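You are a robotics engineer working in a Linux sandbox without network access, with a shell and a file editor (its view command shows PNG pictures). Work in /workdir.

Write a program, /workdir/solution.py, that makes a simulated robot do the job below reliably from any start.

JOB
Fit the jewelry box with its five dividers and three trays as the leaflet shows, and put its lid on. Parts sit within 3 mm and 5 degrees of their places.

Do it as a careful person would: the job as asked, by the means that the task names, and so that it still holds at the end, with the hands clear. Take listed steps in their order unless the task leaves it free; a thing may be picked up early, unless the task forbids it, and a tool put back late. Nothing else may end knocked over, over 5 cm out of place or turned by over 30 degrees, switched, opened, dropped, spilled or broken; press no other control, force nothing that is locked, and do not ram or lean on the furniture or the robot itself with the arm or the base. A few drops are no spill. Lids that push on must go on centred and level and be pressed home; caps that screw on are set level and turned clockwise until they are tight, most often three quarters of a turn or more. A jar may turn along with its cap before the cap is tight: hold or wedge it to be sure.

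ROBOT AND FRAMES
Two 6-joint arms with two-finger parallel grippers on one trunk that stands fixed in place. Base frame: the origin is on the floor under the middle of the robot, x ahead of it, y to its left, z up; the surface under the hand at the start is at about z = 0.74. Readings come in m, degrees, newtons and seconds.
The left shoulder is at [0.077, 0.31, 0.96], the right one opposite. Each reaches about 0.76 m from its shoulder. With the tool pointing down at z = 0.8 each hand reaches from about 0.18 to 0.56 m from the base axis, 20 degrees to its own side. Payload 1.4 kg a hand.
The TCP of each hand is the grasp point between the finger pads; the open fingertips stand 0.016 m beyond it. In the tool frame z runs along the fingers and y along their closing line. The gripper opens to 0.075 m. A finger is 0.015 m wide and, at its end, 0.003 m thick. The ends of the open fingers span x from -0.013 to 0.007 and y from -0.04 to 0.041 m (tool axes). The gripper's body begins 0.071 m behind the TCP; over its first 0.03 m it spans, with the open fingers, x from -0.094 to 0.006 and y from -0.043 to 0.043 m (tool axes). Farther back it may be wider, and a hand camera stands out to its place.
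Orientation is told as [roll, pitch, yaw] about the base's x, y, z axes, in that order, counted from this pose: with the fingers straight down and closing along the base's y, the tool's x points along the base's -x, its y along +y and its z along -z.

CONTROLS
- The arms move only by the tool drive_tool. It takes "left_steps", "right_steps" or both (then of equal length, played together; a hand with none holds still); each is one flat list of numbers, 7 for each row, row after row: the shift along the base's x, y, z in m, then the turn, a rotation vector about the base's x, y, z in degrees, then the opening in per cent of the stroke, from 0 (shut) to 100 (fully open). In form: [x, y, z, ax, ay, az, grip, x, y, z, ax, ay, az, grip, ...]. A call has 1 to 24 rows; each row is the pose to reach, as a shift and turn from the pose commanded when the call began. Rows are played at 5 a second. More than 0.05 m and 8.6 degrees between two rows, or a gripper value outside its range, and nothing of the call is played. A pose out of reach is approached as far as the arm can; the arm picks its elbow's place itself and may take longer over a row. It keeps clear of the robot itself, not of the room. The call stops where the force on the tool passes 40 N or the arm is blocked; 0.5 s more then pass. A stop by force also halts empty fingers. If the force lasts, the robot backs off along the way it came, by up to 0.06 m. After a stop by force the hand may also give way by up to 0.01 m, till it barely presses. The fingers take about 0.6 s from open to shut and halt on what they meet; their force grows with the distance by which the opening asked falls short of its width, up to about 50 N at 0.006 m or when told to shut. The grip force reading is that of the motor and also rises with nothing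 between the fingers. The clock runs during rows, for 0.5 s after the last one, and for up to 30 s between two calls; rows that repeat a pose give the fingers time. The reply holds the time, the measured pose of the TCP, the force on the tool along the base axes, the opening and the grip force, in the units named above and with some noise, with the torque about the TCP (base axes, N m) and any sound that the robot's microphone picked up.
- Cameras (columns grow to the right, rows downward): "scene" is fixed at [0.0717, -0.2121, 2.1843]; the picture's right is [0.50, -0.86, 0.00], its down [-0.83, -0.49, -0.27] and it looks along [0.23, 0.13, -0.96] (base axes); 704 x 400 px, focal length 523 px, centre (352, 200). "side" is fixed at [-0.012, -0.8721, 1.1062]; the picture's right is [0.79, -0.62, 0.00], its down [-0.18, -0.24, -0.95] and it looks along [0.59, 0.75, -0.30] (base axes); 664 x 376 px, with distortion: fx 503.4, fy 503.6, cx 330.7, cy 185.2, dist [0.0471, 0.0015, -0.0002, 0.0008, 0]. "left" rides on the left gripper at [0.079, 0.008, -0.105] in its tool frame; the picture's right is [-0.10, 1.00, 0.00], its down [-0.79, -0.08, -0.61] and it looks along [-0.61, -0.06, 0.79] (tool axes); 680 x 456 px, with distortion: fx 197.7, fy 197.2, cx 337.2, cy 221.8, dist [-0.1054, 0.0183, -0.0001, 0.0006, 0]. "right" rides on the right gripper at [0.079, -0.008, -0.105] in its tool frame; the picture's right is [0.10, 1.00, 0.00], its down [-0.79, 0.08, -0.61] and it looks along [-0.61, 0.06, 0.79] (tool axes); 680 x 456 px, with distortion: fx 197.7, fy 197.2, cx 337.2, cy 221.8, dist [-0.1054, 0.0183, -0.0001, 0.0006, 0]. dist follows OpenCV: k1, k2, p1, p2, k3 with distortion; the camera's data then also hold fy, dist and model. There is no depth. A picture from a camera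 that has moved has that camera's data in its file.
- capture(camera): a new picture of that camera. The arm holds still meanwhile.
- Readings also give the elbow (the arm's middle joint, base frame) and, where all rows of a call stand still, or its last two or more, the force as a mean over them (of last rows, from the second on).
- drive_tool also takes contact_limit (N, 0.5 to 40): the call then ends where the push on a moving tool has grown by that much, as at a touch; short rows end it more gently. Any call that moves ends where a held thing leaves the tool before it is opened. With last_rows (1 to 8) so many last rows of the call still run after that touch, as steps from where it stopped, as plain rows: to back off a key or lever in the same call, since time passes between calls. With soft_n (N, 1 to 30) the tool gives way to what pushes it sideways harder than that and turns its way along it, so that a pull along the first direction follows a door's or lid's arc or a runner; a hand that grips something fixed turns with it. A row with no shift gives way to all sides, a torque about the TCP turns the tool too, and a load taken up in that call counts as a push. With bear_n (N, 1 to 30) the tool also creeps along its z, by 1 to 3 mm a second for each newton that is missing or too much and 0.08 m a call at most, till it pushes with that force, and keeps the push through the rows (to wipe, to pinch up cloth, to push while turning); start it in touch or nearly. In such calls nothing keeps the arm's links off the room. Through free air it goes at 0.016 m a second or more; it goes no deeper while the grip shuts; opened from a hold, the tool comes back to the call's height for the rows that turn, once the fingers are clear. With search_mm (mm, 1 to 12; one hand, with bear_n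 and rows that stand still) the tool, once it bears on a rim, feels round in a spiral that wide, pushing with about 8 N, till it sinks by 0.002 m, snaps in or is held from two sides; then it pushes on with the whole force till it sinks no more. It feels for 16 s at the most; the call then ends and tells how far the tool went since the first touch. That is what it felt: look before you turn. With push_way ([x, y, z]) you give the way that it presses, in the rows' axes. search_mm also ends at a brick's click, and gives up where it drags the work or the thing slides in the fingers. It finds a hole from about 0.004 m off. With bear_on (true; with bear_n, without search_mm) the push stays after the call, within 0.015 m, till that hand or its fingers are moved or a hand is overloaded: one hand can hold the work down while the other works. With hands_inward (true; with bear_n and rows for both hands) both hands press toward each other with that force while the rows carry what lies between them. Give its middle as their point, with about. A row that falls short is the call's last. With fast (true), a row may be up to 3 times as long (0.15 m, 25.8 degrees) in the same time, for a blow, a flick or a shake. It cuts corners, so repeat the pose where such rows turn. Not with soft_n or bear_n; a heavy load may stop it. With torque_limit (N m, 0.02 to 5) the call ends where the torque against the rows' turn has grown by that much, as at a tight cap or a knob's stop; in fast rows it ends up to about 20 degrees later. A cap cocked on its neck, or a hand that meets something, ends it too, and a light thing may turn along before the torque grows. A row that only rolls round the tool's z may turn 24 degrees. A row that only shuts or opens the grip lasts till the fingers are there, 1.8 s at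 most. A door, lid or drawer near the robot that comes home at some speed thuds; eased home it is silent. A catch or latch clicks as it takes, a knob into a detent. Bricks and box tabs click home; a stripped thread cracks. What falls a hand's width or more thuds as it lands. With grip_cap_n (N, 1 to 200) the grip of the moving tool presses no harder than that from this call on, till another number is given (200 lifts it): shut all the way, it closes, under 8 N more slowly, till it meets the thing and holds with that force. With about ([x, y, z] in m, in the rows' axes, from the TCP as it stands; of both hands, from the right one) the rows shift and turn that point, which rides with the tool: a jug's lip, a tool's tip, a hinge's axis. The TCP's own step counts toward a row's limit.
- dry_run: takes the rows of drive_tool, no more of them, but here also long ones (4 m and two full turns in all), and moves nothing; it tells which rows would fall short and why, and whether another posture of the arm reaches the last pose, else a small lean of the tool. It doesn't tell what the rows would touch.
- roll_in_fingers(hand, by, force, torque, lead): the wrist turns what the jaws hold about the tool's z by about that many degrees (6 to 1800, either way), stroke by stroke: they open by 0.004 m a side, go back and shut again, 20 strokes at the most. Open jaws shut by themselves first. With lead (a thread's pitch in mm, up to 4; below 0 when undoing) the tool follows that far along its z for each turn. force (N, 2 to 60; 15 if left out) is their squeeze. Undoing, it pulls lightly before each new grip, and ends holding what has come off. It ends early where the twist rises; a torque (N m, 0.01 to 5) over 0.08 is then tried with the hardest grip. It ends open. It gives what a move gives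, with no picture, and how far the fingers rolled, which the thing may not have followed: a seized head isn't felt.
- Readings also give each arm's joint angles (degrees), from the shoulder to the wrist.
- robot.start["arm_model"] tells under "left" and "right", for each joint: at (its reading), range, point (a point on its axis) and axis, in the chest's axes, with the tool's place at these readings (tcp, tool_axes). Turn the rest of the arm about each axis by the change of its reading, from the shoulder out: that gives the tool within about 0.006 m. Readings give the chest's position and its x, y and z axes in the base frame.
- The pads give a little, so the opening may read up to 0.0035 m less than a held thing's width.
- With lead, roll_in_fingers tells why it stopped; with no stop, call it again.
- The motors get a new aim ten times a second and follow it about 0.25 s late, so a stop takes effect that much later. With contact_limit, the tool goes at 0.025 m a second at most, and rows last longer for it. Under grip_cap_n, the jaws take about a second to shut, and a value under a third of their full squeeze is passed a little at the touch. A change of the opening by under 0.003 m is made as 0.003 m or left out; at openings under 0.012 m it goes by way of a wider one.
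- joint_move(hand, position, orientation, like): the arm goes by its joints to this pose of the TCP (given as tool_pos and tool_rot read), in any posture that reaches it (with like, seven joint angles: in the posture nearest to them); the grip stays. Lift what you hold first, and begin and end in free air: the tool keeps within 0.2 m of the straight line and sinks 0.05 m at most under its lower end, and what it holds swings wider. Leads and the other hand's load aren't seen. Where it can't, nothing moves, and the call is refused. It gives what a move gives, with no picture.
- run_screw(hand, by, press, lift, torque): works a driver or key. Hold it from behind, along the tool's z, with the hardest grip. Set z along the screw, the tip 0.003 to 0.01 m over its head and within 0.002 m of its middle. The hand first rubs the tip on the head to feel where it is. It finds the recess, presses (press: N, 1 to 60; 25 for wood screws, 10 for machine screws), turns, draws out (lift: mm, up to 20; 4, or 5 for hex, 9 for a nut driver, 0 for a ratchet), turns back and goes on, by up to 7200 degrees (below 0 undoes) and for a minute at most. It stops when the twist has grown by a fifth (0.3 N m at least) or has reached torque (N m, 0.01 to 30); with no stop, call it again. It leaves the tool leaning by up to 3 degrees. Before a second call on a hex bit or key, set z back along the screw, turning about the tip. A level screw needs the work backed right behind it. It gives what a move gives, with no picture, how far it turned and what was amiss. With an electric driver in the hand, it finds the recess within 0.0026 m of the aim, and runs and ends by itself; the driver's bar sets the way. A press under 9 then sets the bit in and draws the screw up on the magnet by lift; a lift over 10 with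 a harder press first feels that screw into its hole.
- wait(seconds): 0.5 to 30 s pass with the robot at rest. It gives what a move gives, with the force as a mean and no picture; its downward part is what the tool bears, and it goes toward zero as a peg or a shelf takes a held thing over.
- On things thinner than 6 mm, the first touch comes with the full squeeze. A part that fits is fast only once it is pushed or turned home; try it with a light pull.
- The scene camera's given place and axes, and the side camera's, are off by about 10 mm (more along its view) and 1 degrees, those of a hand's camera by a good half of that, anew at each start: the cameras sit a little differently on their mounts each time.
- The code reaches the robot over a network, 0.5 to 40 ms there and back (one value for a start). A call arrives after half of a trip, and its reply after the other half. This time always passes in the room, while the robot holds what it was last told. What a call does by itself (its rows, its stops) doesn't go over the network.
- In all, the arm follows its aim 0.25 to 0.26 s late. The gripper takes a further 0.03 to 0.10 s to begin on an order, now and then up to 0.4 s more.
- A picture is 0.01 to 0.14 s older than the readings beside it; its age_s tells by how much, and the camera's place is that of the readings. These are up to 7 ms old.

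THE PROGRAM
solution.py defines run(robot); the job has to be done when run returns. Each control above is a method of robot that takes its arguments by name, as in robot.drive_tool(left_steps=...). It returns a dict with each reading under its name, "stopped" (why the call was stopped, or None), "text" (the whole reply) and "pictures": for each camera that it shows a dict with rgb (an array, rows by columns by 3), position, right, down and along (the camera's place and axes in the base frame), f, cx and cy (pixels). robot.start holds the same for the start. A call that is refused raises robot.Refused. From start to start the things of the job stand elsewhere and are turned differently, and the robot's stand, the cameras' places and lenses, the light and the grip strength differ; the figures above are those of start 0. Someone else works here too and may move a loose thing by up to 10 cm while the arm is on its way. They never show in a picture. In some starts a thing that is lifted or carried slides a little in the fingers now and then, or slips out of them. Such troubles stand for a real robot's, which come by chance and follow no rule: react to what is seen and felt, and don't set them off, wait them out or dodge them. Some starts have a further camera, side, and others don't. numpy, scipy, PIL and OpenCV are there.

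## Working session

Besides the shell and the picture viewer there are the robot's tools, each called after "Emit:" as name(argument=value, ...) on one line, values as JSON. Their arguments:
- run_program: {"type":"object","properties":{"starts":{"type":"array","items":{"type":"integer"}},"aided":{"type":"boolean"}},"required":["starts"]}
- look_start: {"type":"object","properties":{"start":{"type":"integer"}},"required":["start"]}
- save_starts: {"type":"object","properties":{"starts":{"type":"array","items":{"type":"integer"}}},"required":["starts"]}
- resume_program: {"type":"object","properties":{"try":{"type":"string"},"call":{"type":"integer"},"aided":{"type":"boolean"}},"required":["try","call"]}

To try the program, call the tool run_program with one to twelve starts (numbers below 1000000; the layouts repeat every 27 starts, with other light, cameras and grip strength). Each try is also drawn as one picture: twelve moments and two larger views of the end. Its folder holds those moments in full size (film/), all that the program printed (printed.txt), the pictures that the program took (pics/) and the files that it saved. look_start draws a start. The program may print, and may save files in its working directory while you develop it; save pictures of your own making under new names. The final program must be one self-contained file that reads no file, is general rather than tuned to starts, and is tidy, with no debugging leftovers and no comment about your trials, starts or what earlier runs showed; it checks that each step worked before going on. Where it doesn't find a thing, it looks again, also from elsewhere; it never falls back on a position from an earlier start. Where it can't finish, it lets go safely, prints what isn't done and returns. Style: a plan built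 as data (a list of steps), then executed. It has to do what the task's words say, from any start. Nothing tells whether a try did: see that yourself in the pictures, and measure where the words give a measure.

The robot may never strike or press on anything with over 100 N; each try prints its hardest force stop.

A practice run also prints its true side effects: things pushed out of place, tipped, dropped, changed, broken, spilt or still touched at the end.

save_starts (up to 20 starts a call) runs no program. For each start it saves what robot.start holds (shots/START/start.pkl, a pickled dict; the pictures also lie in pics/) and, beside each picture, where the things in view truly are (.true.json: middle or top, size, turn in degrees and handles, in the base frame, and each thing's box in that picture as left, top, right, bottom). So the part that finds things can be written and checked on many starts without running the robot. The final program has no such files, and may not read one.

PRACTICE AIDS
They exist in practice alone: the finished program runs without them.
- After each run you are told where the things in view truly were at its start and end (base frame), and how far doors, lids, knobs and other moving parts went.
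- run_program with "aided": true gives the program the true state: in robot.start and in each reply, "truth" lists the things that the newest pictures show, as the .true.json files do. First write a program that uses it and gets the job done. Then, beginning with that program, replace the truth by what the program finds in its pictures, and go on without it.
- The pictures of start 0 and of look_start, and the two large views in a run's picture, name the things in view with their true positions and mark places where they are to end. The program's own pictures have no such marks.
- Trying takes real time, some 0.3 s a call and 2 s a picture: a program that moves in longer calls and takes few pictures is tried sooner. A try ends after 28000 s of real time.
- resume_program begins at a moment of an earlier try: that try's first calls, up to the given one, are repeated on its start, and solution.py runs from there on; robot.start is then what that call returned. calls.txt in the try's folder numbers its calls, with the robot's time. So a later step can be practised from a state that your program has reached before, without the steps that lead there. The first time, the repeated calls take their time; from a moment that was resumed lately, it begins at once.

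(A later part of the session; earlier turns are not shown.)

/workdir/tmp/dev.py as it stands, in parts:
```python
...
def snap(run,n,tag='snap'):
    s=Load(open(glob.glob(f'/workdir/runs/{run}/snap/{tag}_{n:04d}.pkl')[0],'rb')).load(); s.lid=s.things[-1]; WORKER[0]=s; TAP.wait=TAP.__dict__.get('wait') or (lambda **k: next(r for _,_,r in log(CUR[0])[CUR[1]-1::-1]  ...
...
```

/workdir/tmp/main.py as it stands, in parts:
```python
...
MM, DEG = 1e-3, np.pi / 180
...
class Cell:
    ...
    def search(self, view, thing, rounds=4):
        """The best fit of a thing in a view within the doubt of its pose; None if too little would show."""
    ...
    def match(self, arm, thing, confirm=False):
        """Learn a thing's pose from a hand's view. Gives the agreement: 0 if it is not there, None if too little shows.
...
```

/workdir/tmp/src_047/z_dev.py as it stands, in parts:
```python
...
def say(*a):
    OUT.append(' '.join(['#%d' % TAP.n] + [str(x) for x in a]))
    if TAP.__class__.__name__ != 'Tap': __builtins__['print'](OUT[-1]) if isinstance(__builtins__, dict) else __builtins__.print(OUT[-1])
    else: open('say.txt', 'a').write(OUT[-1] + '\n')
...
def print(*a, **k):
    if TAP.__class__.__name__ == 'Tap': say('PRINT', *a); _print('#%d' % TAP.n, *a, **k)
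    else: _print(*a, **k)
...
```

```bash
cd /workdir && cat > tmp/t_acc.py <<'E'
exec(open('/workdir/tmp/dev.py').read())
import re
rows=[]
for d in sorted(glob.glob('/workdir/runs/0[34]*')):
    run=os.path.basename(d)
    if not os.path.exists(d+'/say.txt'): continue
    ex=sorted(int(x[-8:-4]) for x in glob.glob(d+'/snap/exam_*')); v=None
    for l in open(d+'/say.txt'):
        if ' verdicts ' in l: v=re.search(r'verdicts \d+ (\d) (-?\d+)/([0-9.]+)',l)
        m=re.match(r'#(\d+) examined (\w+) at \[([^\]]*)\] True .*ERR \[([^\]]*)\]',l)
        if m and v and ex:
            n=max([k for k in ex if k<int(m.group(1))],default=None)
            try: w=snap(run,n,'exam')
            except Exception: continue
            at=np.array(m.group(3).split(),float)*MM
            th=next((t for t in w.things if t.fallen and t.kind.name==m.group(2)),None)
            if th is None: continue
            rows.append((np.linalg.norm(th.lost_at[:2,3]-at)/MM,run,m.group(1),m.group(2),at/MM,v.group(2),v.group(3),np.linalg.norm(np.array(m.group(4).split(),float))))
print(len(rows))
for r in sorted(rows,key=lambda r:-r[0]):
    if r[0]>90 or r[-1]>25 or (float(r[6])<0.8 and r[0]>30): print('%3.0f %s #%s %s %s ev %s/%s err %.0f'%r)
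E
python tmp/t_acc.py
```

```text
Traceback (most recent call last):
  File "/workdir/tmp/t_acc.py", line 18, in <module>
    rows.append((np.linalg.norm(th.lost_at[:2,3]-at)/MM,run,m.group(1),m.group(2),at/MM,v.group(2),v.group(3),np.linalg.norm(np.array(m.group(4).split(),float))))
                                ^^^^^^^^^^
AttributeError: 'Thing' object has no attribute 'lost_at'
```

```bash
cd /workdir && ls && ls src && wc -l src/*.py && diff -r src tmp/src_047 && echo same; cat build.py
```

```text
build.py
pics
runs
shots
solution.py
src
start0
tmp
a_geometry.py
b_shapes.py
c_vision.py
d_spot.py
e_arm.py
f_things.py
g_cell.py
h_work.py
z_dev.py
   157 src/a_geometry.py
   153 src/b_shapes.py
   291 src/c_vision.py
   106 src/d_spot.py
   175 src/e_arm.py
   132 src/f_things.py
   456 src/g_cell.py
   539 src/h_work.py
   134 src/z_dev.py
  2143 total
same
import sys,glob
def text(): return ''.join(open(f).read() for f in sorted(glob.glob('/workdir/src/[a-y]_*.py'))).rstrip()+'\n'
if __name__=='__main__':
    t=text(); open('/workdir/tmp/main.py','w').write(t)
    if len(sys.argv)>1:
        if sys.argv[1]=='dev': t+='\n'+open('/workdir/src/z_dev.py').read()
        for f in sys.argv[2:]: t+='\n'+open(f).read()
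        open('/workdir/solution.py','w').write(t)
    print(len(t.splitlines()),'lines')
```

```bash
cd /workdir && cat src/g_cell.py
```

```text
# ---------------------------------------------------------------- seeing and planning

FINGERTIPS = shift(z=10 * MM)
SLIDE = spread(2, 0.2, 2, 0.2, 2, 0.2)     # how a thing may slide between the pads, about the fingertips


def park_pose(hand):
    return flat(0.24, 0.5 * SIDE[hand], 0.97, 20 * SIDE[hand]) @ turn("y", -10) @ DOWN


def hover_height(kind):
    return (kind.ledges[0] + 25) * MM


class Cell:
    """The robot and what it knows of the table."""

    def __init__(self, robot):
        self.robot, self.belief = robot, Belief()
        self.arms = [Arm(robot, hand, self.belief) for hand in SIDE]
        self.things = [Thing(KINDS[name]) for name, count in COUNTS.items() for _ in range(count)]
        self.box, self.box_site = self.things[0], None
        self.rack, self.lid = self.of_kind("rack", "lid")
        self.failures, self.subject = 0, None   # of the present step, and the part that it is about
        self.scene = Frame(camera_pose(robot.start["pictures"]["scene"]))
        self.belief.reset(self.scene, spread(10, 10, 20, 1.2, 1.2, 1.2))

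    def whims(self):
        """Extra costs that make each new attempt at a step choose other grasps and viewpoints."""
        random = np.random.default_rng(self.failures)
        while True:
            yield max(self.failures - 1, 0) * random.random()

    def other(self, arm):
        return self.arms[arm is self.arms[0]]

    def free_arms(self):
        return [arm for arm in self.arms if arm.held is None]

    def holder(self, thing):
        return next((arm for arm in self.arms if arm.held is thing), None)

    def of_kind(self, *names):
        return [thing for thing in self.things if thing.kind.name in names]

    def loose(self, *names):
        return [thing for thing in self.of_kind(*names or KINDS) if thing.located and thing.parent is None]

    def bodies(self, but=None):
        return [(thing.shape, thing.T) for thing in self.things if thing.located and thing is not but]

    # -- close looks

    def picture(self, camera):
        return self.robot.capture(camera=camera)["pictures"][camera]

    def calibrate(self, arm):
        picture = self.robot.start["pictures"][arm.hand]
        told = inv(arm.reading(self.robot.start)) @ camera_pose(picture)
        for attempt in range(4):
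            arm.camera.local, agreement = camera_mount(picture, told, arm.width)
            arm.view = self.hand_view(arm, picture)
            arm.white = arm.view.white = table_colour(arm.view)
            if agreement > 0.6:
                return
            self.travel(arm, flat(0.28, 0.25 * SIDE[arm.hand], 0.88, -20 * attempt * SIDE[arm.hand]) @ DOWN)
            picture = self.picture(arm.hand)
        raise Trouble(f"the {arm.hand} camera does not show its fingers")

    def hand_view(self, arm, picture):
        view, other = View(picture, arm.camera), self.other(arm)
        view.cover(gripper_shape(arm.width, with_camera=False), inv(arm.camera.local))
        view.intruders, view.white = [(gripper_shape(other.width), other.tool)], arm.white
        return view

    def shoot(self, *arms):
        """Take pictures with hands' cameras, after reading where the arms have crept to."""
        reply = self.robot.wait(seconds=0.5)
        for arm, picture in [(arm, self.picture(arm.hand)) for arm in arms]:
            arm.follow(reply)
            if arm.has_dropped():
                raise Trouble(f"the {arm.held.kind.name} has slipped out of the fingers")
            arm.view = self.hand_view(arm, picture)

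    def edges(self, view, thing, M=None):
        """The edges of a thing that a view should show, at the believed pose or at M in its camera's frame."""
        bodies = self.bodies() + [(shape, frame.T) for shape, frame in view.intruders]
        return visible_edges(view, view.camera.T if M is None else thing.T @ inv(M), thing.shape, thing.T, bodies)

    def search(self, view, thing, rounds=4):
        """The best fit of a thing in a view within the doubt of its pose; None if too little would show."""
        expected, doubt = inv(view.camera.T) @ thing.T, self.belief.doubt(thing, view.camera)
        fits = []
        for around in (False, True, False, True)[:rounds]:
            M = fits[-1].M if around else expected
            edges = self.edges(view, thing, M)
            if len(edges.points) < 24:
                break
            fits.append(fit_edges(view, edges, expected, doubt, M if around else None))
            if fits[-1].agreement > 0.75 and (around or np.linalg.norm(fits[-1].M[:3, 3] - M[:3, 3]) < 4 * MM):
                break
        return max(fits[1::2] or fits, key=Fit.merit, default=None)

    def unsettle(self, thing):
        """Allow for a thing having slid in the fingers, dropped into the box or been pushed along the table."""
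        if self.holder(thing):
            self.belief.loosen(thing, 4 * SLIDE, thing.parent.T @ FINGERTIPS)
        else:
            self.belief.loosen(thing, spread(3, 3, 3, 2, 2, 2) if thing.parent else spread(8, 8, *thing.kind.slack, 6))

    def match(self, arm, thing, confirm=False):
        """Learn a thing's pose from a hand's view. Gives the agreement: 0 if it is not there, None if too little shows.

        A poor fit widens the search. A view that is only to confirm a plainer one has to deny it flatly for that.
        """
        fit = self.search(arm.view, thing)
        if fit is None:
            return None
        if fit.agreement < 0.8 or fit.surprise > 20:
            if confirm and (fit.agreement > 0.45 or fit.extent < 80):
                return None
            before, holder = self.belief.P.copy(), self.holder(thing)
            if confirm and holder is self.other(arm):   # that hand may have taken one groove of the box for the next
                self.belief.loosen(holder.error, spread(25, 4, 4, 1, 1, 1), pose(thing.T[:3, 3], self.box.T[:3, :3]))
            else:
                self.unsettle(thing)
                arm.stray(2.5 * (holder is not arm))
            wider = self.search(arm.view, thing)
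            if wider and wider.agreement > 0.65 and wider.merit() > fit.merit() + 0.12:
                fit = wider
            else:
                self.belief.P = before
        if fit.agreement < 0.58 or fit.surprise > 40:
            return 0
        self.belief.learn(thing, arm.camera, fit.M, fit.information * min(fit.agreement / 0.85, 1) ** 4)
        if thing.parent is None and thing.kind.name not in BOARDS:
            self.settle(thing)
        return fit.agreement

    def settle(self, thing):
        """Take in that a loose thing does not reach into the table or into a board."""
        points = apply(thing.T, thing.shape.points)
        floor = np.full(len(points), TABLE)
        for board in self.loose(*BOARDS):
            floor[board.gaps(points) < -0.012] = TABLE + board.shape.hi[0, 2]
        sunk, up = (floor - points[:, 2]).max(), np.r_[thing.T[2, :3], 0, 0, 0]
        if sunk > 1.5 * MM:
            self.belief.learn(thing, Frame(), shift(z=sunk - MM) @ thing.T, np.outer(up, up) / (1.5 * MM) ** 2)

    def look(self, arm, *things):
        """Take a picture with a hand's camera and fit the things in it, in their order."""
        self.shoot(arm)
        return {thing: self.match(arm, thing) for thing in things}

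    def neighbours(self, thing, T):
        """The other loose things that a close look at the pose T shows as well."""
        return [other for other in self.loose() if other is not thing and other.kind.name != "board"
                and distance(other.T, T) < 0.16]

    # -- finding things

    def sight(self, view, thing, T):
        """Take in the match of a thing's pattern at the pose T."""
        kind = thing.kind
        height = T[2, 3] - TABLE - kind.stand * MM
        yaw = yaw_of(T) if not thing.located else yaw_of(thing.T) + (yaw_of(T) - yaw_of(thing.T) + 90) % 180 - 90
        seen = flat(*T[:2, 3], TABLE + kind.stand * MM, yaw % 180 - 180 if kind.name in ("box", "rack") else yaw)
        if not (thing.located and is_near(thing.T, seen)):
            self.belief.put(thing, seen, None, spread(100, 100, *kind.slack, 30))
        else:
            self.belief.loosen(thing, spread(3, 3, 0, 0, 0, 2))
        thing.located = True
        ends = np.array([[-0.06, 0, height], [0.06, 0, height]])
        target = view.pixels(apply(inv(view.camera.T) @ seen, ends))
        M = expected = inv(view.camera.T) @ thing.T
        sigma = (6 if kind.name in ("box", *BOARDS) else 2.5) * MM * view.focal[0] / M[2, 3]
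        for _ in range(3):
            pixels, motion = view.motion(M, ends)
            M, information = adjust(M, expected, self.belief.doubt(thing, view.camera), motion.reshape(4, 6),
                                    (target - pixels).ravel(), np.full(4, sigma ** -2))
        self.belief.learn(thing, view.camera, M, information)

    def is_racked(self, thing, T):
        x, y = (inv(self.rack.T) @ T)[:2, 3] / MM
        return any(abs(x) < 20 and abs(y - slot) < 12 for slot in RACK_SLOTS.get(thing.kind.name, ()))

    def promise(self, thing, T):
        """What speaks for a match at T besides its looks: the thing was last there or near, or belongs there."""
        moved_by = distance(T, thing.T)
        near = 0.15 * (moved_by < 0.015) + 0.1 * (moved_by < 0.15)
        far = thing is self.box and self.box_site is not None and moved_by > 0.2
        return near + 0.3 * self.is_racked(thing, T) - 0.2 * (abs(T[1, 3]) > 0.58) - 0.3 * far

    def explains(self, other, thing, T):
        """Whether a match of one thing's pattern at T is just a part of another thing."""
        names = thing.kind.name, other.kind.name
        alongside = set(names) <= set(DIVIDERS) and abs(other.T[:3, 0] @ T[:3, 0]) > 0.97
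        boxed = other is self.box and thing.kind.name not in BOARDS
        within = gaps(other.shape, other.level(), T[:3, 3]) < 8 * MM
        return within and (alongside or boxed or names == ("board", "rack"))

    def scan(self, view, things):
        """Find loose things by their patterns; gives those that were not found."""
        missing = list(things)
        for name, group in itertools.groupby(things, lambda thing: thing.kind.name):
            found = spot(view, PATTERNS[name])
            for thing in group:
                known = [other for other in self.things if other.located and other not in missing]
                rated = [(score + self.promise(thing, T), T) for score, T in found
                         if not any(self.explains(other, thing, T) for other in known)]
                score, T = max(rated, key=lambda match: match[0], default=(0, None))
                if score > ENOUGH.get(name, 0.55):
                    self.sight(view, thing, T)
                    missing.remove(thing)
        return missing

    def lose(self, thing):
        """Forget how a part lies; it is sought as a fallen one."""
        self.belief.put(thing, thing.T, None, spread(50, 50, 50, 30, 30, 30))
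        thing.located, thing.fallen = False, True
        thing.lost_at = thing.level() if thing.lost_at is None else thing.lost_at

    def survey(self):
        """Find all loose things from above, and with the hands' cameras those that do not show there."""
        for arm in self.arms:
            self.park(arm)
        view = View(self.picture("scene"), self.scene)
        view.white = table_colour(view)
        covered = self.lid.fallen or self.lid.parent is self.box
        sought = [thing for thing in self.things if thing.parent is None and not thing.fallen
                  and not is_askew(thing.T) and not (thing is self.box and covered)]
        stood = {thing: thing.T for thing in self.loose(*DIVIDERS) if thing in sought}
        missing = self.scan(view, sought)
        for (x, y), arm in itertools.product(((0.36, 0.3), (0.36, 0.05), (0.3, 0.48)), self.free_arms()):
            if any(thing.kind.name not in BOARDS for thing in missing):
                self.travel(arm, flat(x, y * SIDE[arm.hand], 0.98, 0) @ turn("y", -10) @ DOWN)
                self.look(arm, *(thing for thing in self.loose("box", "rack", "lid") if thing not in missing))
                missing = self.scan(arm.view, missing)
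                self.park(arm)
        for thing in missing:
            thing.located = thing.located and thing.kind.name in ("box", *BOARDS)
        for thing, T in stood.items():  # a divider that has left its place may have tipped over
            if thing in missing or distance(thing.T, T) > 0.012 and not self.is_racked(thing, thing.T):
                self.lose(thing)
        for thing in self.things:
            if thing.fallen:
                self.seek(thing, view)

    def seek(self, thing, overview):
        """Examine the likeliest matches of a fallen thing, from above and in a close view, till it is found."""
        arm, tried = self.peer(thing, thing.lost_at), []
        found = [(0.4, thing.lost_at, thing.lost_at[:3, 3] + UP)]
        for view in [overview, arm.view] if arm else [overview]:
            for other in self.of_kind(*DIVIDERS):
                if other.located:
                    view.cover(other.shape, inv(view.camera.T) @ other.T)
            found += [(score - min(2.5 * distance(T, thing.lost_at), 0.6), T, view.camera.T[:3, 3])
                      for score, T in spot(view, PATTERNS[thing.kind.name])]
        for score, T, eye in sorted(found, key=lambda match: -match[0]):
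            if thing.fallen and score > 0 and len(tried) < 4 and not any(is_near(T, other) for other in tried):
                tried.append(T)
                self.examine(thing, T, eye)

    def peer(self, thing, T):
        """Take a close picture of the place T where a thing is sought; gives the arm that did, or None."""
        for arm in sorted(self.free_arms(), key=lambda arm: -SIDE[arm.hand] * T[1, 3]):
            if self.overlook(arm, T):
                self.look(arm, *dict.fromkeys([self.box] + self.neighbours(thing, T)))
                return arm
        return None

    def lies(self, thing, T, eye):
        """Poses in which a thing may rest on the table or on other things, and show from an eye as its match at T."""
        sight = (T[:3, 3] - eye) / (T[2, 3] - eye[2])
        by_box = self.box.overlaps(thing, T, 0.01)
        pitches = range(-36, 37, 12) if by_box else (-12, 0, 12)
        rolls = range(0, 360, 30) if thing.kind.name in DIVIDERS else pitches
        for roll, pitch, height in itertools.product(rolls, pitches, (0.007, 0.035, 0.06)[:1 + 2 * by_box]):
            S = T @ turn("y", pitch) @ turn("x", roll) @ pose(-thing.shape.bounds.mean(0))
            heights = apply(S, thing.shape.points)[:, 2]
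            if height + np.ptp(heights) / 2 < 0.09:
                yield pose(sight * (TABLE + height - heights.min())) @ S

    def is_vacant(self, thing, S):
        """Whether a thing at the pose S would lie mostly outside the table and all other things."""
        cores = apply(S, (thing.shape.lo + thing.shape.hi) / 2)
        sunk = [shape.depth(apply(inv(B), cores)).max(1) > 0 for shape, B in self.bodies(but=thing)]
        return np.any(sunk + [cores[:, 2] < TABLE - 3 * MM], axis=0).mean() < 0.45

    def weigh(self, thing, S, views):
        """Fit a thing near the pose S to some views in turn: their evidence, the least agreement and the pose."""
        self.belief.put(thing, S, None, spread(4, 4, 4, 8, 3, 3))
        fits = {}
        for view in (*views, views[0]):
            fit = self.search(view, thing)
            if fit:
                fits[view] = fit
                self.belief.learn(thing, view.camera, fit.M, fit.information)
            self.belief.loosen(thing, spread(2, 2, 2, 1, 1, 1))
        return sum(map(Fit.evidence, fits.values())), min((fit.agreement for fit in fits.values()), default=0), thing.T

    def likeliest(self, thing, lies, views):
        """Where some views agree that a thing lies, near one of several poses; None if they do not."""
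        verdicts = []
        for first, view in enumerate(views):
            fits = []
            for S in lies:
                self.belief.put(thing, S, None, np.zeros(6))
                self.belief.loosen(thing, spread(6, 6, 9, 0, 0, 0), pose(S[:3, 3]))
                self.belief.loosen(thing, spread(8, 0, 0, 10 if thing.kind.name in DIVIDERS else 4.5, 4.5, 4))
                fits.append(self.search(view, thing, rounds=1))
            fits = [fit for fit in fits if fit and self.is_vacant(thing, view.camera.T @ fit.M)]
            for fit in sorted(fits, key=Fit.evidence)[-6:]:
                verdicts.append(self.weigh(thing, view.camera.T @ fit.M, views[first:] + views[:first]))
        sound = [(-evidence, S) for evidence, agreement, S in verdicts
                 if evidence > 15 * len(views) and agreement > 0.65 and self.is_vacant(thing, S)]
        return cheapest(sound)

    def examine(self, thing, T, eye):
        """Look at a match at T from both sides, to find out whether it is a fallen thing and how that lies."""
        views, last = [], None
        for side in (-1, 1):
            arm = self.peer(thing, T @ shift(y=0.065 * side))
            if arm:
                last, arm.view.camera = arm, Frame(arm.camera.T)
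                views.append(arm.view)
        thing.located = True
        S = self.likeliest(thing, list(self.lies(thing, T, eye)), views)
        if S is not None:
            self.belief.put(thing, S, None, spread(3, 3, 3, 2, 2, 2))
            thing.fallen = self.look(last, thing)[thing] == 0
        if thing.fallen:
            thing.located, thing.local = False, thing.lost_at

    # -- ways through the air

    def clear_height(self):
        """How high hands and what they hold travel."""
        tops = [thing.top() for thing in self.things if (thing.located or thing.fallen) and not self.holder(thing)]
        return max(tops + [TABLE + BOX_RIM * MM]) + 0.023

    def clearance(self, arm, aims):
        other = self.other(arm)
        balls = other.balls(other.tool.T)
        return min(ball_gap(arm_balls(arm.hand, P), balls) for P in aims)

    def travel(self, arm, T):
        """Go to T over everything; the other arm makes way."""
        if arm.margin(T) < -15:
            raise Trouble(f"the {arm.hand} arm does not reach so far")
        self.rise(arm)
        aims = arm.sweep(T, self.clear_height())
        if self.clearance(arm, aims) < ARMS_APART - 0.005:
            self.park(self.other(arm))
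        arm.play(aims)

    def overlook(self, arm, T):
        """Point a hand at a place from well above it, from another side after each failure; False if it is too far."""
        out = arm.outward(T)
        bearing = np.arctan2(out[1], out[0]) / DEG + (0, 0, 35, -35)[self.failures % 4]
        for pitch in range(0, 56, 5):
            P = flat(*T[:2, 3], TABLE + 0.03, bearing) @ turn("y", -pitch) @ DOWN
            P = P @ shift(z=0.15 / P[2, 2])
            if arm.margin(P) > 3:
                self.travel(arm, P)
                return True
        return False

    def rise(self, arm, way=UP):
        """Raise the hand and what it holds to the clear height, drawing it in where the reach asks for that."""
        up = self.clear_height() - arm.lowest(arm.tool.T)
        if up > 8 * MM:
            lift = way / way[2] * up
            options = [lift - arm.outward(arm.tool.T) * back for back in np.arange(0, 0.12, 0.005)]
            lift = next((option for option in options if arm.margin(pose(option) @ arm.tool.T) > 2), lift)
            arm.draw(lift - UP * arm.lag()[2], 0.02)

    def park(self, arm):
        if np.linalg.norm(arm.tool.T[:3, 3] - park_pose(arm.hand)[:3, 3]) > 0.05:
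            self.rise(arm)
            arm.play(arm.sweep(park_pose(arm.hand), self.clear_height()))

    # -- grasps

    def room(self, T, width, but):
        """The least distance of a gripper at T from the table and from all things but one."""
        points = apply(T, gripper_points(round(width, 3)))
        rooms = [-shape.depth(apply(inv(S), points)).max() for shape, S in self.bodies(but) if distance(S, T) < 0.35]
        return min(rooms + [points[:, 2].min() - TABLE])

    def strain(self, arm, poses):
        """The cost of working at poses near the end of an arm's reach."""
        margin = arm.margin(*poses)
        return np.inf if margin < 2 else max(0, 9 - margin) ** 2 / 12

    def grasps(self, thing, T):
        """The grasps that reach a thing at the pose T, cheapest first."""
        found = []
        choices = itertools.product(self.free_arms(), holds(thing.kind, np.eye(4) if self.holder(thing) else T))
        for (arm, (tool, width, cost)), whim in zip(choices, self.whims()):
            cost += 2 * whim
            for roll in ROLLS.get(thing.kind.name, (0, -4, 4, -8, 8)):
                grasp = Grasp(arm, tool, width, roll, cost + (roll / 6) ** 2)
                P = grasp.taking(T)
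                grasp.cost += self.strain(arm, [P, P @ shift(z=-0.06)])
                found.append(grasp)
                if grasp.cost <= cost and not (is_askew(T) and thing.parent is None):
                    break
        return sorted((grasp for grasp in found if grasp.cost < np.inf), key=lambda grasp: grasp.cost)

    def can_take(self, thing, T, grasp, least=1.5 * MM):
        poses = (grasp.taking(T) @ shift(z=-back) for back in (3 * MM * grasp.by_edges, 0.03))
        return all(self.room(P, grasp.opening(16), thing) > least for P in poses)

    def free_grasp(self, thing, T, least=1.5 * MM):
        """The best grasp that has room at a thing's pose T, or None."""
        return next((grasp for grasp in self.grasps(thing, T) if self.can_take(thing, T, grasp, least)), None)

    def any_grasp(self, thing):
        """The best grasp that has room; with each failure of a step, less room will do if there is no more."""
        rooms = (1.5 * MM, 0, -1.5 * MM, -3 * MM)[:self.failures + 1]
        return next(filter(None, (self.free_grasp(thing, thing.T, least) for least in rooms)), None)

    def putting(self, arm, P, rise):
        """The cost of coming down by `rise` to the tool pose P, with some reach to spare."""
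        return self.strain(arm, [P, pose(rise * UP + 0.012 * arm.outward(P)) @ P])

    def room_inside(self, thing, grasp, P):
        """The room that a hand has at the pose P in the box, both while it holds a thing and as it lets go."""
        return min(self.room(P, grasp.opening(extra), thing) for extra in (0, 8))

    def transfer(self, thing, T, goal):
        """The best grasp by which a thing at T can be put into the box at a goal, or None."""
        best = None
        for grasp in self.grasps(thing, T):
            for P in (goal @ half @ grasp.tool for half in HALF_TURNS):
                cost = grasp.cost + self.putting(grasp.arm, P, hover_height(thing.kind))
                if (cost < (best.cost if best else np.inf) and self.can_take(thing, T, grasp)
                        and self.room_inside(thing, grasp, P) > 0):
                    best = replace(grasp, cost=cost)
        return best

    def way_round(self, arm, place):
        """A place in the box, turned so that the arm can put what it holds there; None if it cannot."""
        thing, options = arm.held, []
        least = -3 * MM if thing.kind.name in DIVIDERS else 0   # between dividers the fingers' hull is too wide
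        if abs(apply(thing.local, 0.02 * UP)[0] / MM + 6) > OFF_MIDDLE.get(thing.kind.name, np.inf):
            return None
        for turned in (place @ half for half in HALF_TURNS):
            P = self.box.T @ turned @ inv(thing.local)
            margin = arm.margin(P, shift(z=hover_height(thing.kind)) @ P)
            if margin > 1.5 and self.room_inside(thing, arm.grasp, P) > least:
                options.append((-margin, turned))
        return cheapest(options)
```

```bash
cd /workdir && sed -n 1,280p src/h_work.py
```

```text
# ---------------------------------------------------------------- the work

NUDGES = ((0, 0), (0, 0), (0, 0), (0, 0.8), (0, -0.8), (1, 0), (-1, 0), (0, 0))     # where to try at the rim (mm)

# Where hands may pass a divider that is held by its edges, or else upside down: y toward the taker, z, its roll.
MEETINGS = {True: ((0.1, 0.15, 0.2), 0.92, (-20, 0, 20)), False: ((-0.08, 0, 0.08), 1.0, (-105, -90, 90, 105))}


class Worker(Cell):

    def find_all(self):
        for arm in self.arms:
            self.calibrate(arm)
        self.survey()
        self.inspect_box()

    def inspect_box(self):
        """A close look at the box, which also tells how far the scene camera is off."""
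        if not self.box.located:
            raise Trouble("the box was not found")
        for arm in self.arms:
            if self.overlook(arm, self.box.T):
                self.regard(arm, self.box)

    # -- taking and letting go

    def regard(self, arm, thing):
        """Look at a thing till it keeps still; it has to be near where it is believed to be."""
        for _ in range(4):
            before = (inv(arm.camera.T) @ thing.T)[:3, 3]
            agreement = self.look(arm, thing, *self.neighbours(thing, thing.T))[thing]
            if agreement == 0 or agreement is None and not self.holder(thing):
                break
            if np.linalg.norm((inv(arm.camera.T) @ thing.T)[:3, 3] - before) < 15 * MM:
                return
        raise Trouble(f"the {thing.kind.name} is not where it was")

    def approach(self, thing, grasp):
        arm, T = grasp.arm, grasp.taking(thing.T)
        arm.opening = grasp.opening(30)
        back = 0.09 if self.holder(thing) else (arm.lowest(T) - self.clear_height()) / T[2, 2]
        self.travel(arm, T @ shift(z=-back))
        self.regard(arm, thing)

    def reach_round(self, thing, grasp):
        """Lower the open fingers round a thing; False if they end up off their place."""
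        arm = grasp.arm
        arm.glide(grasp.taking(thing.T) @ shift(z=-0.032), 0.012)
        self.regard(arm, thing)
        T = grasp.taking(thing.T) @ shift(z=2 * MM * grasp.by_edges)
        arm.lower(T, T[:3, 2], 4 * MM, limit=4)
        self.regard(arm, thing)
        return np.linalg.norm(between(grasp.taking(thing.T), arm.tool.T)[:3]) < 5 * MM

    def grip(self, thing, choose):
        """Close a hand on a thing, by the grasp that `choose` gives for its latest pose."""
        grasp = None
        for _ in range(4):
            last, grasp = grasp, choose()
            if grasp is None:
                raise Trouble(f"no grasp reaches the {thing.kind.name}")
            if last and last.arm is grasp.arm and last.tool[:3, 1] @ grasp.tool[:3, 1] > 0.9:
                break
            self.approach(thing, grasp)
        arm = grasp.arm
        arm.opening = grasp.opening(18)
        if not any(self.reach_round(thing, grasp) for _ in range(2)):
            raise Trouble(f"the fingers did not get round the {thing.kind.name}")
        arm.set_opening(0)
        roll = roll_of(thing.T)
        if grasp.by_edges and abs(abs(roll) - 90) > 15 and arm.width < 8 * MM:  # the pads have stood it on an edge
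            swing = rolled(180 * round(roll / 180) - roll)
            thing.local, grasp = thing.local @ swing, replace(grasp, tool=inv(swing) @ grasp.tool, width=6 * MM)
        if not -3.6 * MM < arm.width - grasp.width < 4 * MM:
            arm.set_opening(grasp.opening(18))
            raise Trouble(f"the fingers missed the {thing.kind.name}")
        return grasp

    def take(self, thing, choose):
        """Grip a thing, which then rides with the hand; gives the arm."""
        slack = 3 if is_askew(thing.T) else 1
        grasp = self.grip(thing, choose)
        arm, tips, wanted = grasp.arm, grasp.arm.tool.T @ FINGERTIPS, grasp.tool @ FINGERTIPS
        off = as_step(inv(tips) @ thing.T @ wanted) * [1, 0, 1, 0, 1, 0]    # the pads set the rest straight
        self.belief.put(thing, tips @ as_pose(off) @ inv(wanted), arm.tool, np.zeros(6))
        self.belief.loosen(thing, spread(1, 1, slack, 8 if grasp.by_edges else 1.5, slack, 1.5), tips)
        arm.held, arm.grasp = thing, grasp
        thing.place, thing.lost_at, thing.troubles = None, None, 0
        return arm

    def pick(self, thing, choose):
        arm = self.take(thing, choose)
        back = UP if self.box.overlaps(thing, thing.T) else -arm.tool.T[:3, 2]
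        arm.draw(0.018 * (UP + back) / (1 + back[2]), 0.005)
        self.rise(arm, back)

    def meeting(self, giver):
        """Where a hand best holds a divider up, and the grasp by which the other takes it from its top; or None."""
        thing, taker, options = giver.held, self.other(giver), []
        sides, z, rolls = MEETINGS[giver.grasp.by_edges]
        places = itertools.product((0.34, 0.4, 0.46), sides, range(0, 360, 15), rolls)
        for (x, y, yaw, roll), whim in zip(places, self.whims()):
            T = flat(x, y * SIDE[taker.hand], z, yaw) @ turn("x", roll)
            P = T @ inv(thing.local)
            cost = self.strain(giver, [P, P @ shift(z=-0.07)]) + whim
            for grasp in self.grasps(thing, T)[:8] if cost < np.inf else ():
                balls = giver.balls(P)[:-2], taker.balls(grasp.taking(T))[:-2]
                low = max(self.clear_height() - 0.02 - (ball[:, 2] - ball[:, 3]).min() for ball in balls)
                cramped = max(0.046 - ball_gap(*balls), low, 0) / (2 * MM)
                if cramped < 4 + self.failures / 2:
                    options.append((cost + grasp.cost + abs(grasp.roll) / 2 + cramped, (P, grasp)))
        return cheapest(options)

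    def hand_over(self, giver):
        """Pass a tipped divider to the other hand, which takes it the right way up; False if they cannot meet."""
        thing, taker, meeting = giver.held, self.other(giver), self.meeting(giver)
        if meeting is None:
            return False
        P, grasp = meeting
        self.park(taker)
        self.travel(giver, P)
        giver.stray(2)
        self.belief.loosen(thing, SLIDE, giver.tool.T @ FINGERTIPS)
        try:
            self.take(thing, lambda: grasp)
        except Trouble:
            taker.glide(grasp.taking(thing.T) @ shift(z=-0.09))
            self.park(taker)
            raise
        giver.held = None
        giver.set_opening(giver.grasp.opening(22))
        giver.draw(-0.07 * giver.tool.T[:3, 2], 0.007)
        self.park(giver)
        self.travel(taker, flat(0.34, 0.25 * SIDE[taker.hand], 0.9, 0) @ DOWN)
        return True

    def sees_hold(self, arm):
        """Look how the held part sits in the fingers; False if it is nowhere near where it should be."""
        thing = arm.held
        self.belief.loosen(thing, SLIDE, arm.tool.T @ FINGERTIPS)
        return self.look(arm, thing)[thing] != 0

    def let_go(self, arm, parent):
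        thing = arm.held
        self.belief.put(thing, thing.T, parent, spread(0.8, 0.8, 1.2, 1.5, 0.8, 0.7))
        arm.held, arm.opening = None, arm.grasp.opening(9)
        arm.play([shift(z=np.clip(arm.push(-UP) - 1.5, 0, 6) * 0.6 * MM) @ arm.aim] * 3)
        arm.draw(0.025 * UP, 0.007)
        self.rise(arm)

    # -- the box

    def awkwardness(self, B):
        """How hard it is to reach all places in the box when it stands at B."""
        left, right = self.arms
        total = 0
        for arm, name, x, y in ((left, "long", 0, 20.5), (left, "short", 45, 0),
                                (right, "red", -60, 0), (right, "lid", 0, 0)):
            kind = KINDS[name]
            goal = B @ flat(x * MM, y * MM, (BOX_RIM - kind.ledges[0]) * MM, 90 * (name == "short"))
            total += min(((pitch - kind.pitch) / 15) ** 2
                         + self.putting(arm, goal @ half @ grip_pose(*kind.grips[0][:4], pitch), hover_height(kind))
                         for pitch in (5, 15, 25, 35) for half in HALF_TURNS)
        return min(total, 1000)

    def crowding(self, start, end):
        """How much the box would crowd other things on its way and at its end: the cost and the worst of them."""
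        way, costs = between(start, end), []
        for thing in self.loose():
            if thing is not self.box and distance(thing.T, end) < 0.42:
                points = footprint(thing.shape, thing.T)
                apart = [gaps(self.box.shape, moved(start, way * t), points).min() for t in np.linspace(0, 1, 6)]
                wanted = 8 * MM if thing.kind.name in BOARDS else 20 * MM
                short = max(0, min(apart[0], 8 * MM) - min(apart)) + max(0, wanted - apart[-1]) / 2
                costs.append(((short / (5 * MM)) ** 2, thing))
        return sum(cost for cost, _ in costs), cheapest((-cost, thing) for cost, thing in costs)

    def best_site(self):
        """Where the box is best worked on, and what has to make room for it first."""
        now = self.box.T
        sites = [now] + [flat(x, y, now[2, 3], yaw) for x in np.arange(0.32, 0.47, 0.02)
                         for y in np.arange(-0.03, 0.13, 0.025) for yaw in (-102, -90, -78)]
        options = []
        for B in sites:
            cost = self.awkwardness(B) + (B is not now) * (1 + 8 * distance(B, now))
            if cost < min((option[0] for option in options), default=np.inf):
                crowding, worst = self.crowding(now, B)
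                options.append((cost + crowding, (B, None)))
                if worst and worst.kind.name in (*TRAYS, "lid"):
                    worst.located = False
                    options.append((cost + 6 + self.crowding(now, B)[0], (B, worst)))
                    worst.located = True
        return cheapest(options)

    def bring_box(self):
        """Slide the box to where both arms can work in it."""
        box = self.box
        for _ in range(4):
            site, obstacle = self.best_site()
            if obstacle:
                self.set_aside(obstacle, keep_clear=[moved(box.T, between(box.T, site) * t) for t in (0.5, 1)])
            elif is_near(site, box.T):
                break
            else:
                self.slide_box(site)
        self.box_site = box.T

    def slide_box(self, site):
        box = self.box

        def effort(grasp):
            return grasp.cost + self.strain(grasp.arm, [grasp.taking(site), shift(z=0.04) @ grasp.taking(site)])

        def suits(grasp):
            return abs(grasp.roll) < 5 and effort(grasp) < np.inf and self.can_take(box, box.T, grasp)
        grasp = self.grip(box, lambda: next(filter(suits, sorted(self.grasps(box, box.T), key=effort)), None))
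        arm, start, hold = grasp.arm, box.T, inv(box.T) @ grasp.arm.tool.T
        aims = [arm.as_read(B @ hold) for B in line(start, site, 0.008)]
        if self.clearance(arm, aims) < ARMS_APART:
            self.park(self.other(arm))
        try:
            arm.play(aims)
        finally:
            box.local = moved(start, between(start, arm.tool.T @ inv(hold)) * [1, 1, 0, 0, 0, 1])
            self.belief.loosen(box, spread(6, 6, 0.3, 0.1, 0.1, 5))
            arm.glide(arm.tool.T)
            arm.set_opening(grasp.opening(20))
        self.rise(arm)
        self.regard(arm, box)

    # -- moving a thing out of the way or into reach

    def resting_places(self, thing, keep_clear):
        """Free level poses for a thing on the table or on a board, nearest first."""
        found = []
        obstacles = [(other.shape, other.T, 0.012 if other is self.rack else 0.035) for other in self.loose()
                     if other is not thing and other.kind.name != "board"]
        obstacles += [(self.box.shape, B, 0.035) for B in keep_clear]
        for x, y, yaw in itertools.product(np.arange(0.3, 0.56, 0.04), np.arange(-0.48, 0.49, 0.04), range(0, 180, 45)):
            T = flat(x, y, TABLE, yaw)
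            points = footprint(thing.shape, T, 0.025)
            if points[:, 0].min() < 0.2 or abs(points[:, 1]).max() > 0.54:
                continue
            if any(gaps(shape, S, points).min() < least for shape, S, least in obstacles):
                continue
            for board in self.loose("board"):
                if board.gaps(points).min() < 0.012:
                    T = shift(z=board.shape.hi[0, 2]) @ T if board.gaps(points).max() < -0.01 else None
            if T is not None:
                found.append(T)
        return sorted(found, key=lambda T: distance(T, thing.T))

    def rest_for(self, arm, keep_clear, goal):
        """Where an arm can put down what it holds, as it was taken, so that it can be taken well afterwards."""
        thing, (_, aside, down) = arm.held, arm.grasp.tool[:3, 2]
        lie = np.eye(4) if arm.grasp.upright else rolled(np.arctan2(-aside, -down) / DEG)
        lie = shift(z=-apply(lie, thing.shape.corners)[:, 2].min()) @ lie
        for place, half in itertools.product(self.resting_places(thing, keep_clear), HALF_TURNS):
            T = place @ half @ lie
            P = arm.setting(T)
            if self.putting(arm, P, 0.08) < 1 and self.room(shift(z=0.01) @ P, arm.grasp.opening(30), thing) > 0:
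                arm.held = None
                direct = goal is not None and arm.grasp.upright
                after = self.transfer(thing, T, goal) if direct else next(iter(self.grasps(thing, T)), None)
                arm.held = thing
                if after and after.cost < 4 + self.failures:
                    return T
        raise Trouble(f"there is no room to put the {thing.kind.name} down")

    def set_aside(self, thing, keep_clear=(), goal=None):
        if not self.holder(thing):
            self.subject = thing
            self.pick(thing, lambda: self.any_grasp(thing))
        arm = self.holder(thing)
        T = self.rest_for(arm, keep_clear, goal)
        self.travel(arm, shift(z=self.clear_height() - TABLE) @ arm.setting(T))
        arm.glide(shift(z=0.02 if self.sees_hold(arm) else 0.05) @ arm.setting(T))
        arm.lower(shift(z=-0.012) @ arm.setting(T), step=2 * MM)
        self.let_go(arm, None)
        self.belief.put(thing, pose((*thing.T[:2, 3], T[2, 3]), T[:3, :3]), None, spread(4, 4, 3, 3, 3, 3))
```

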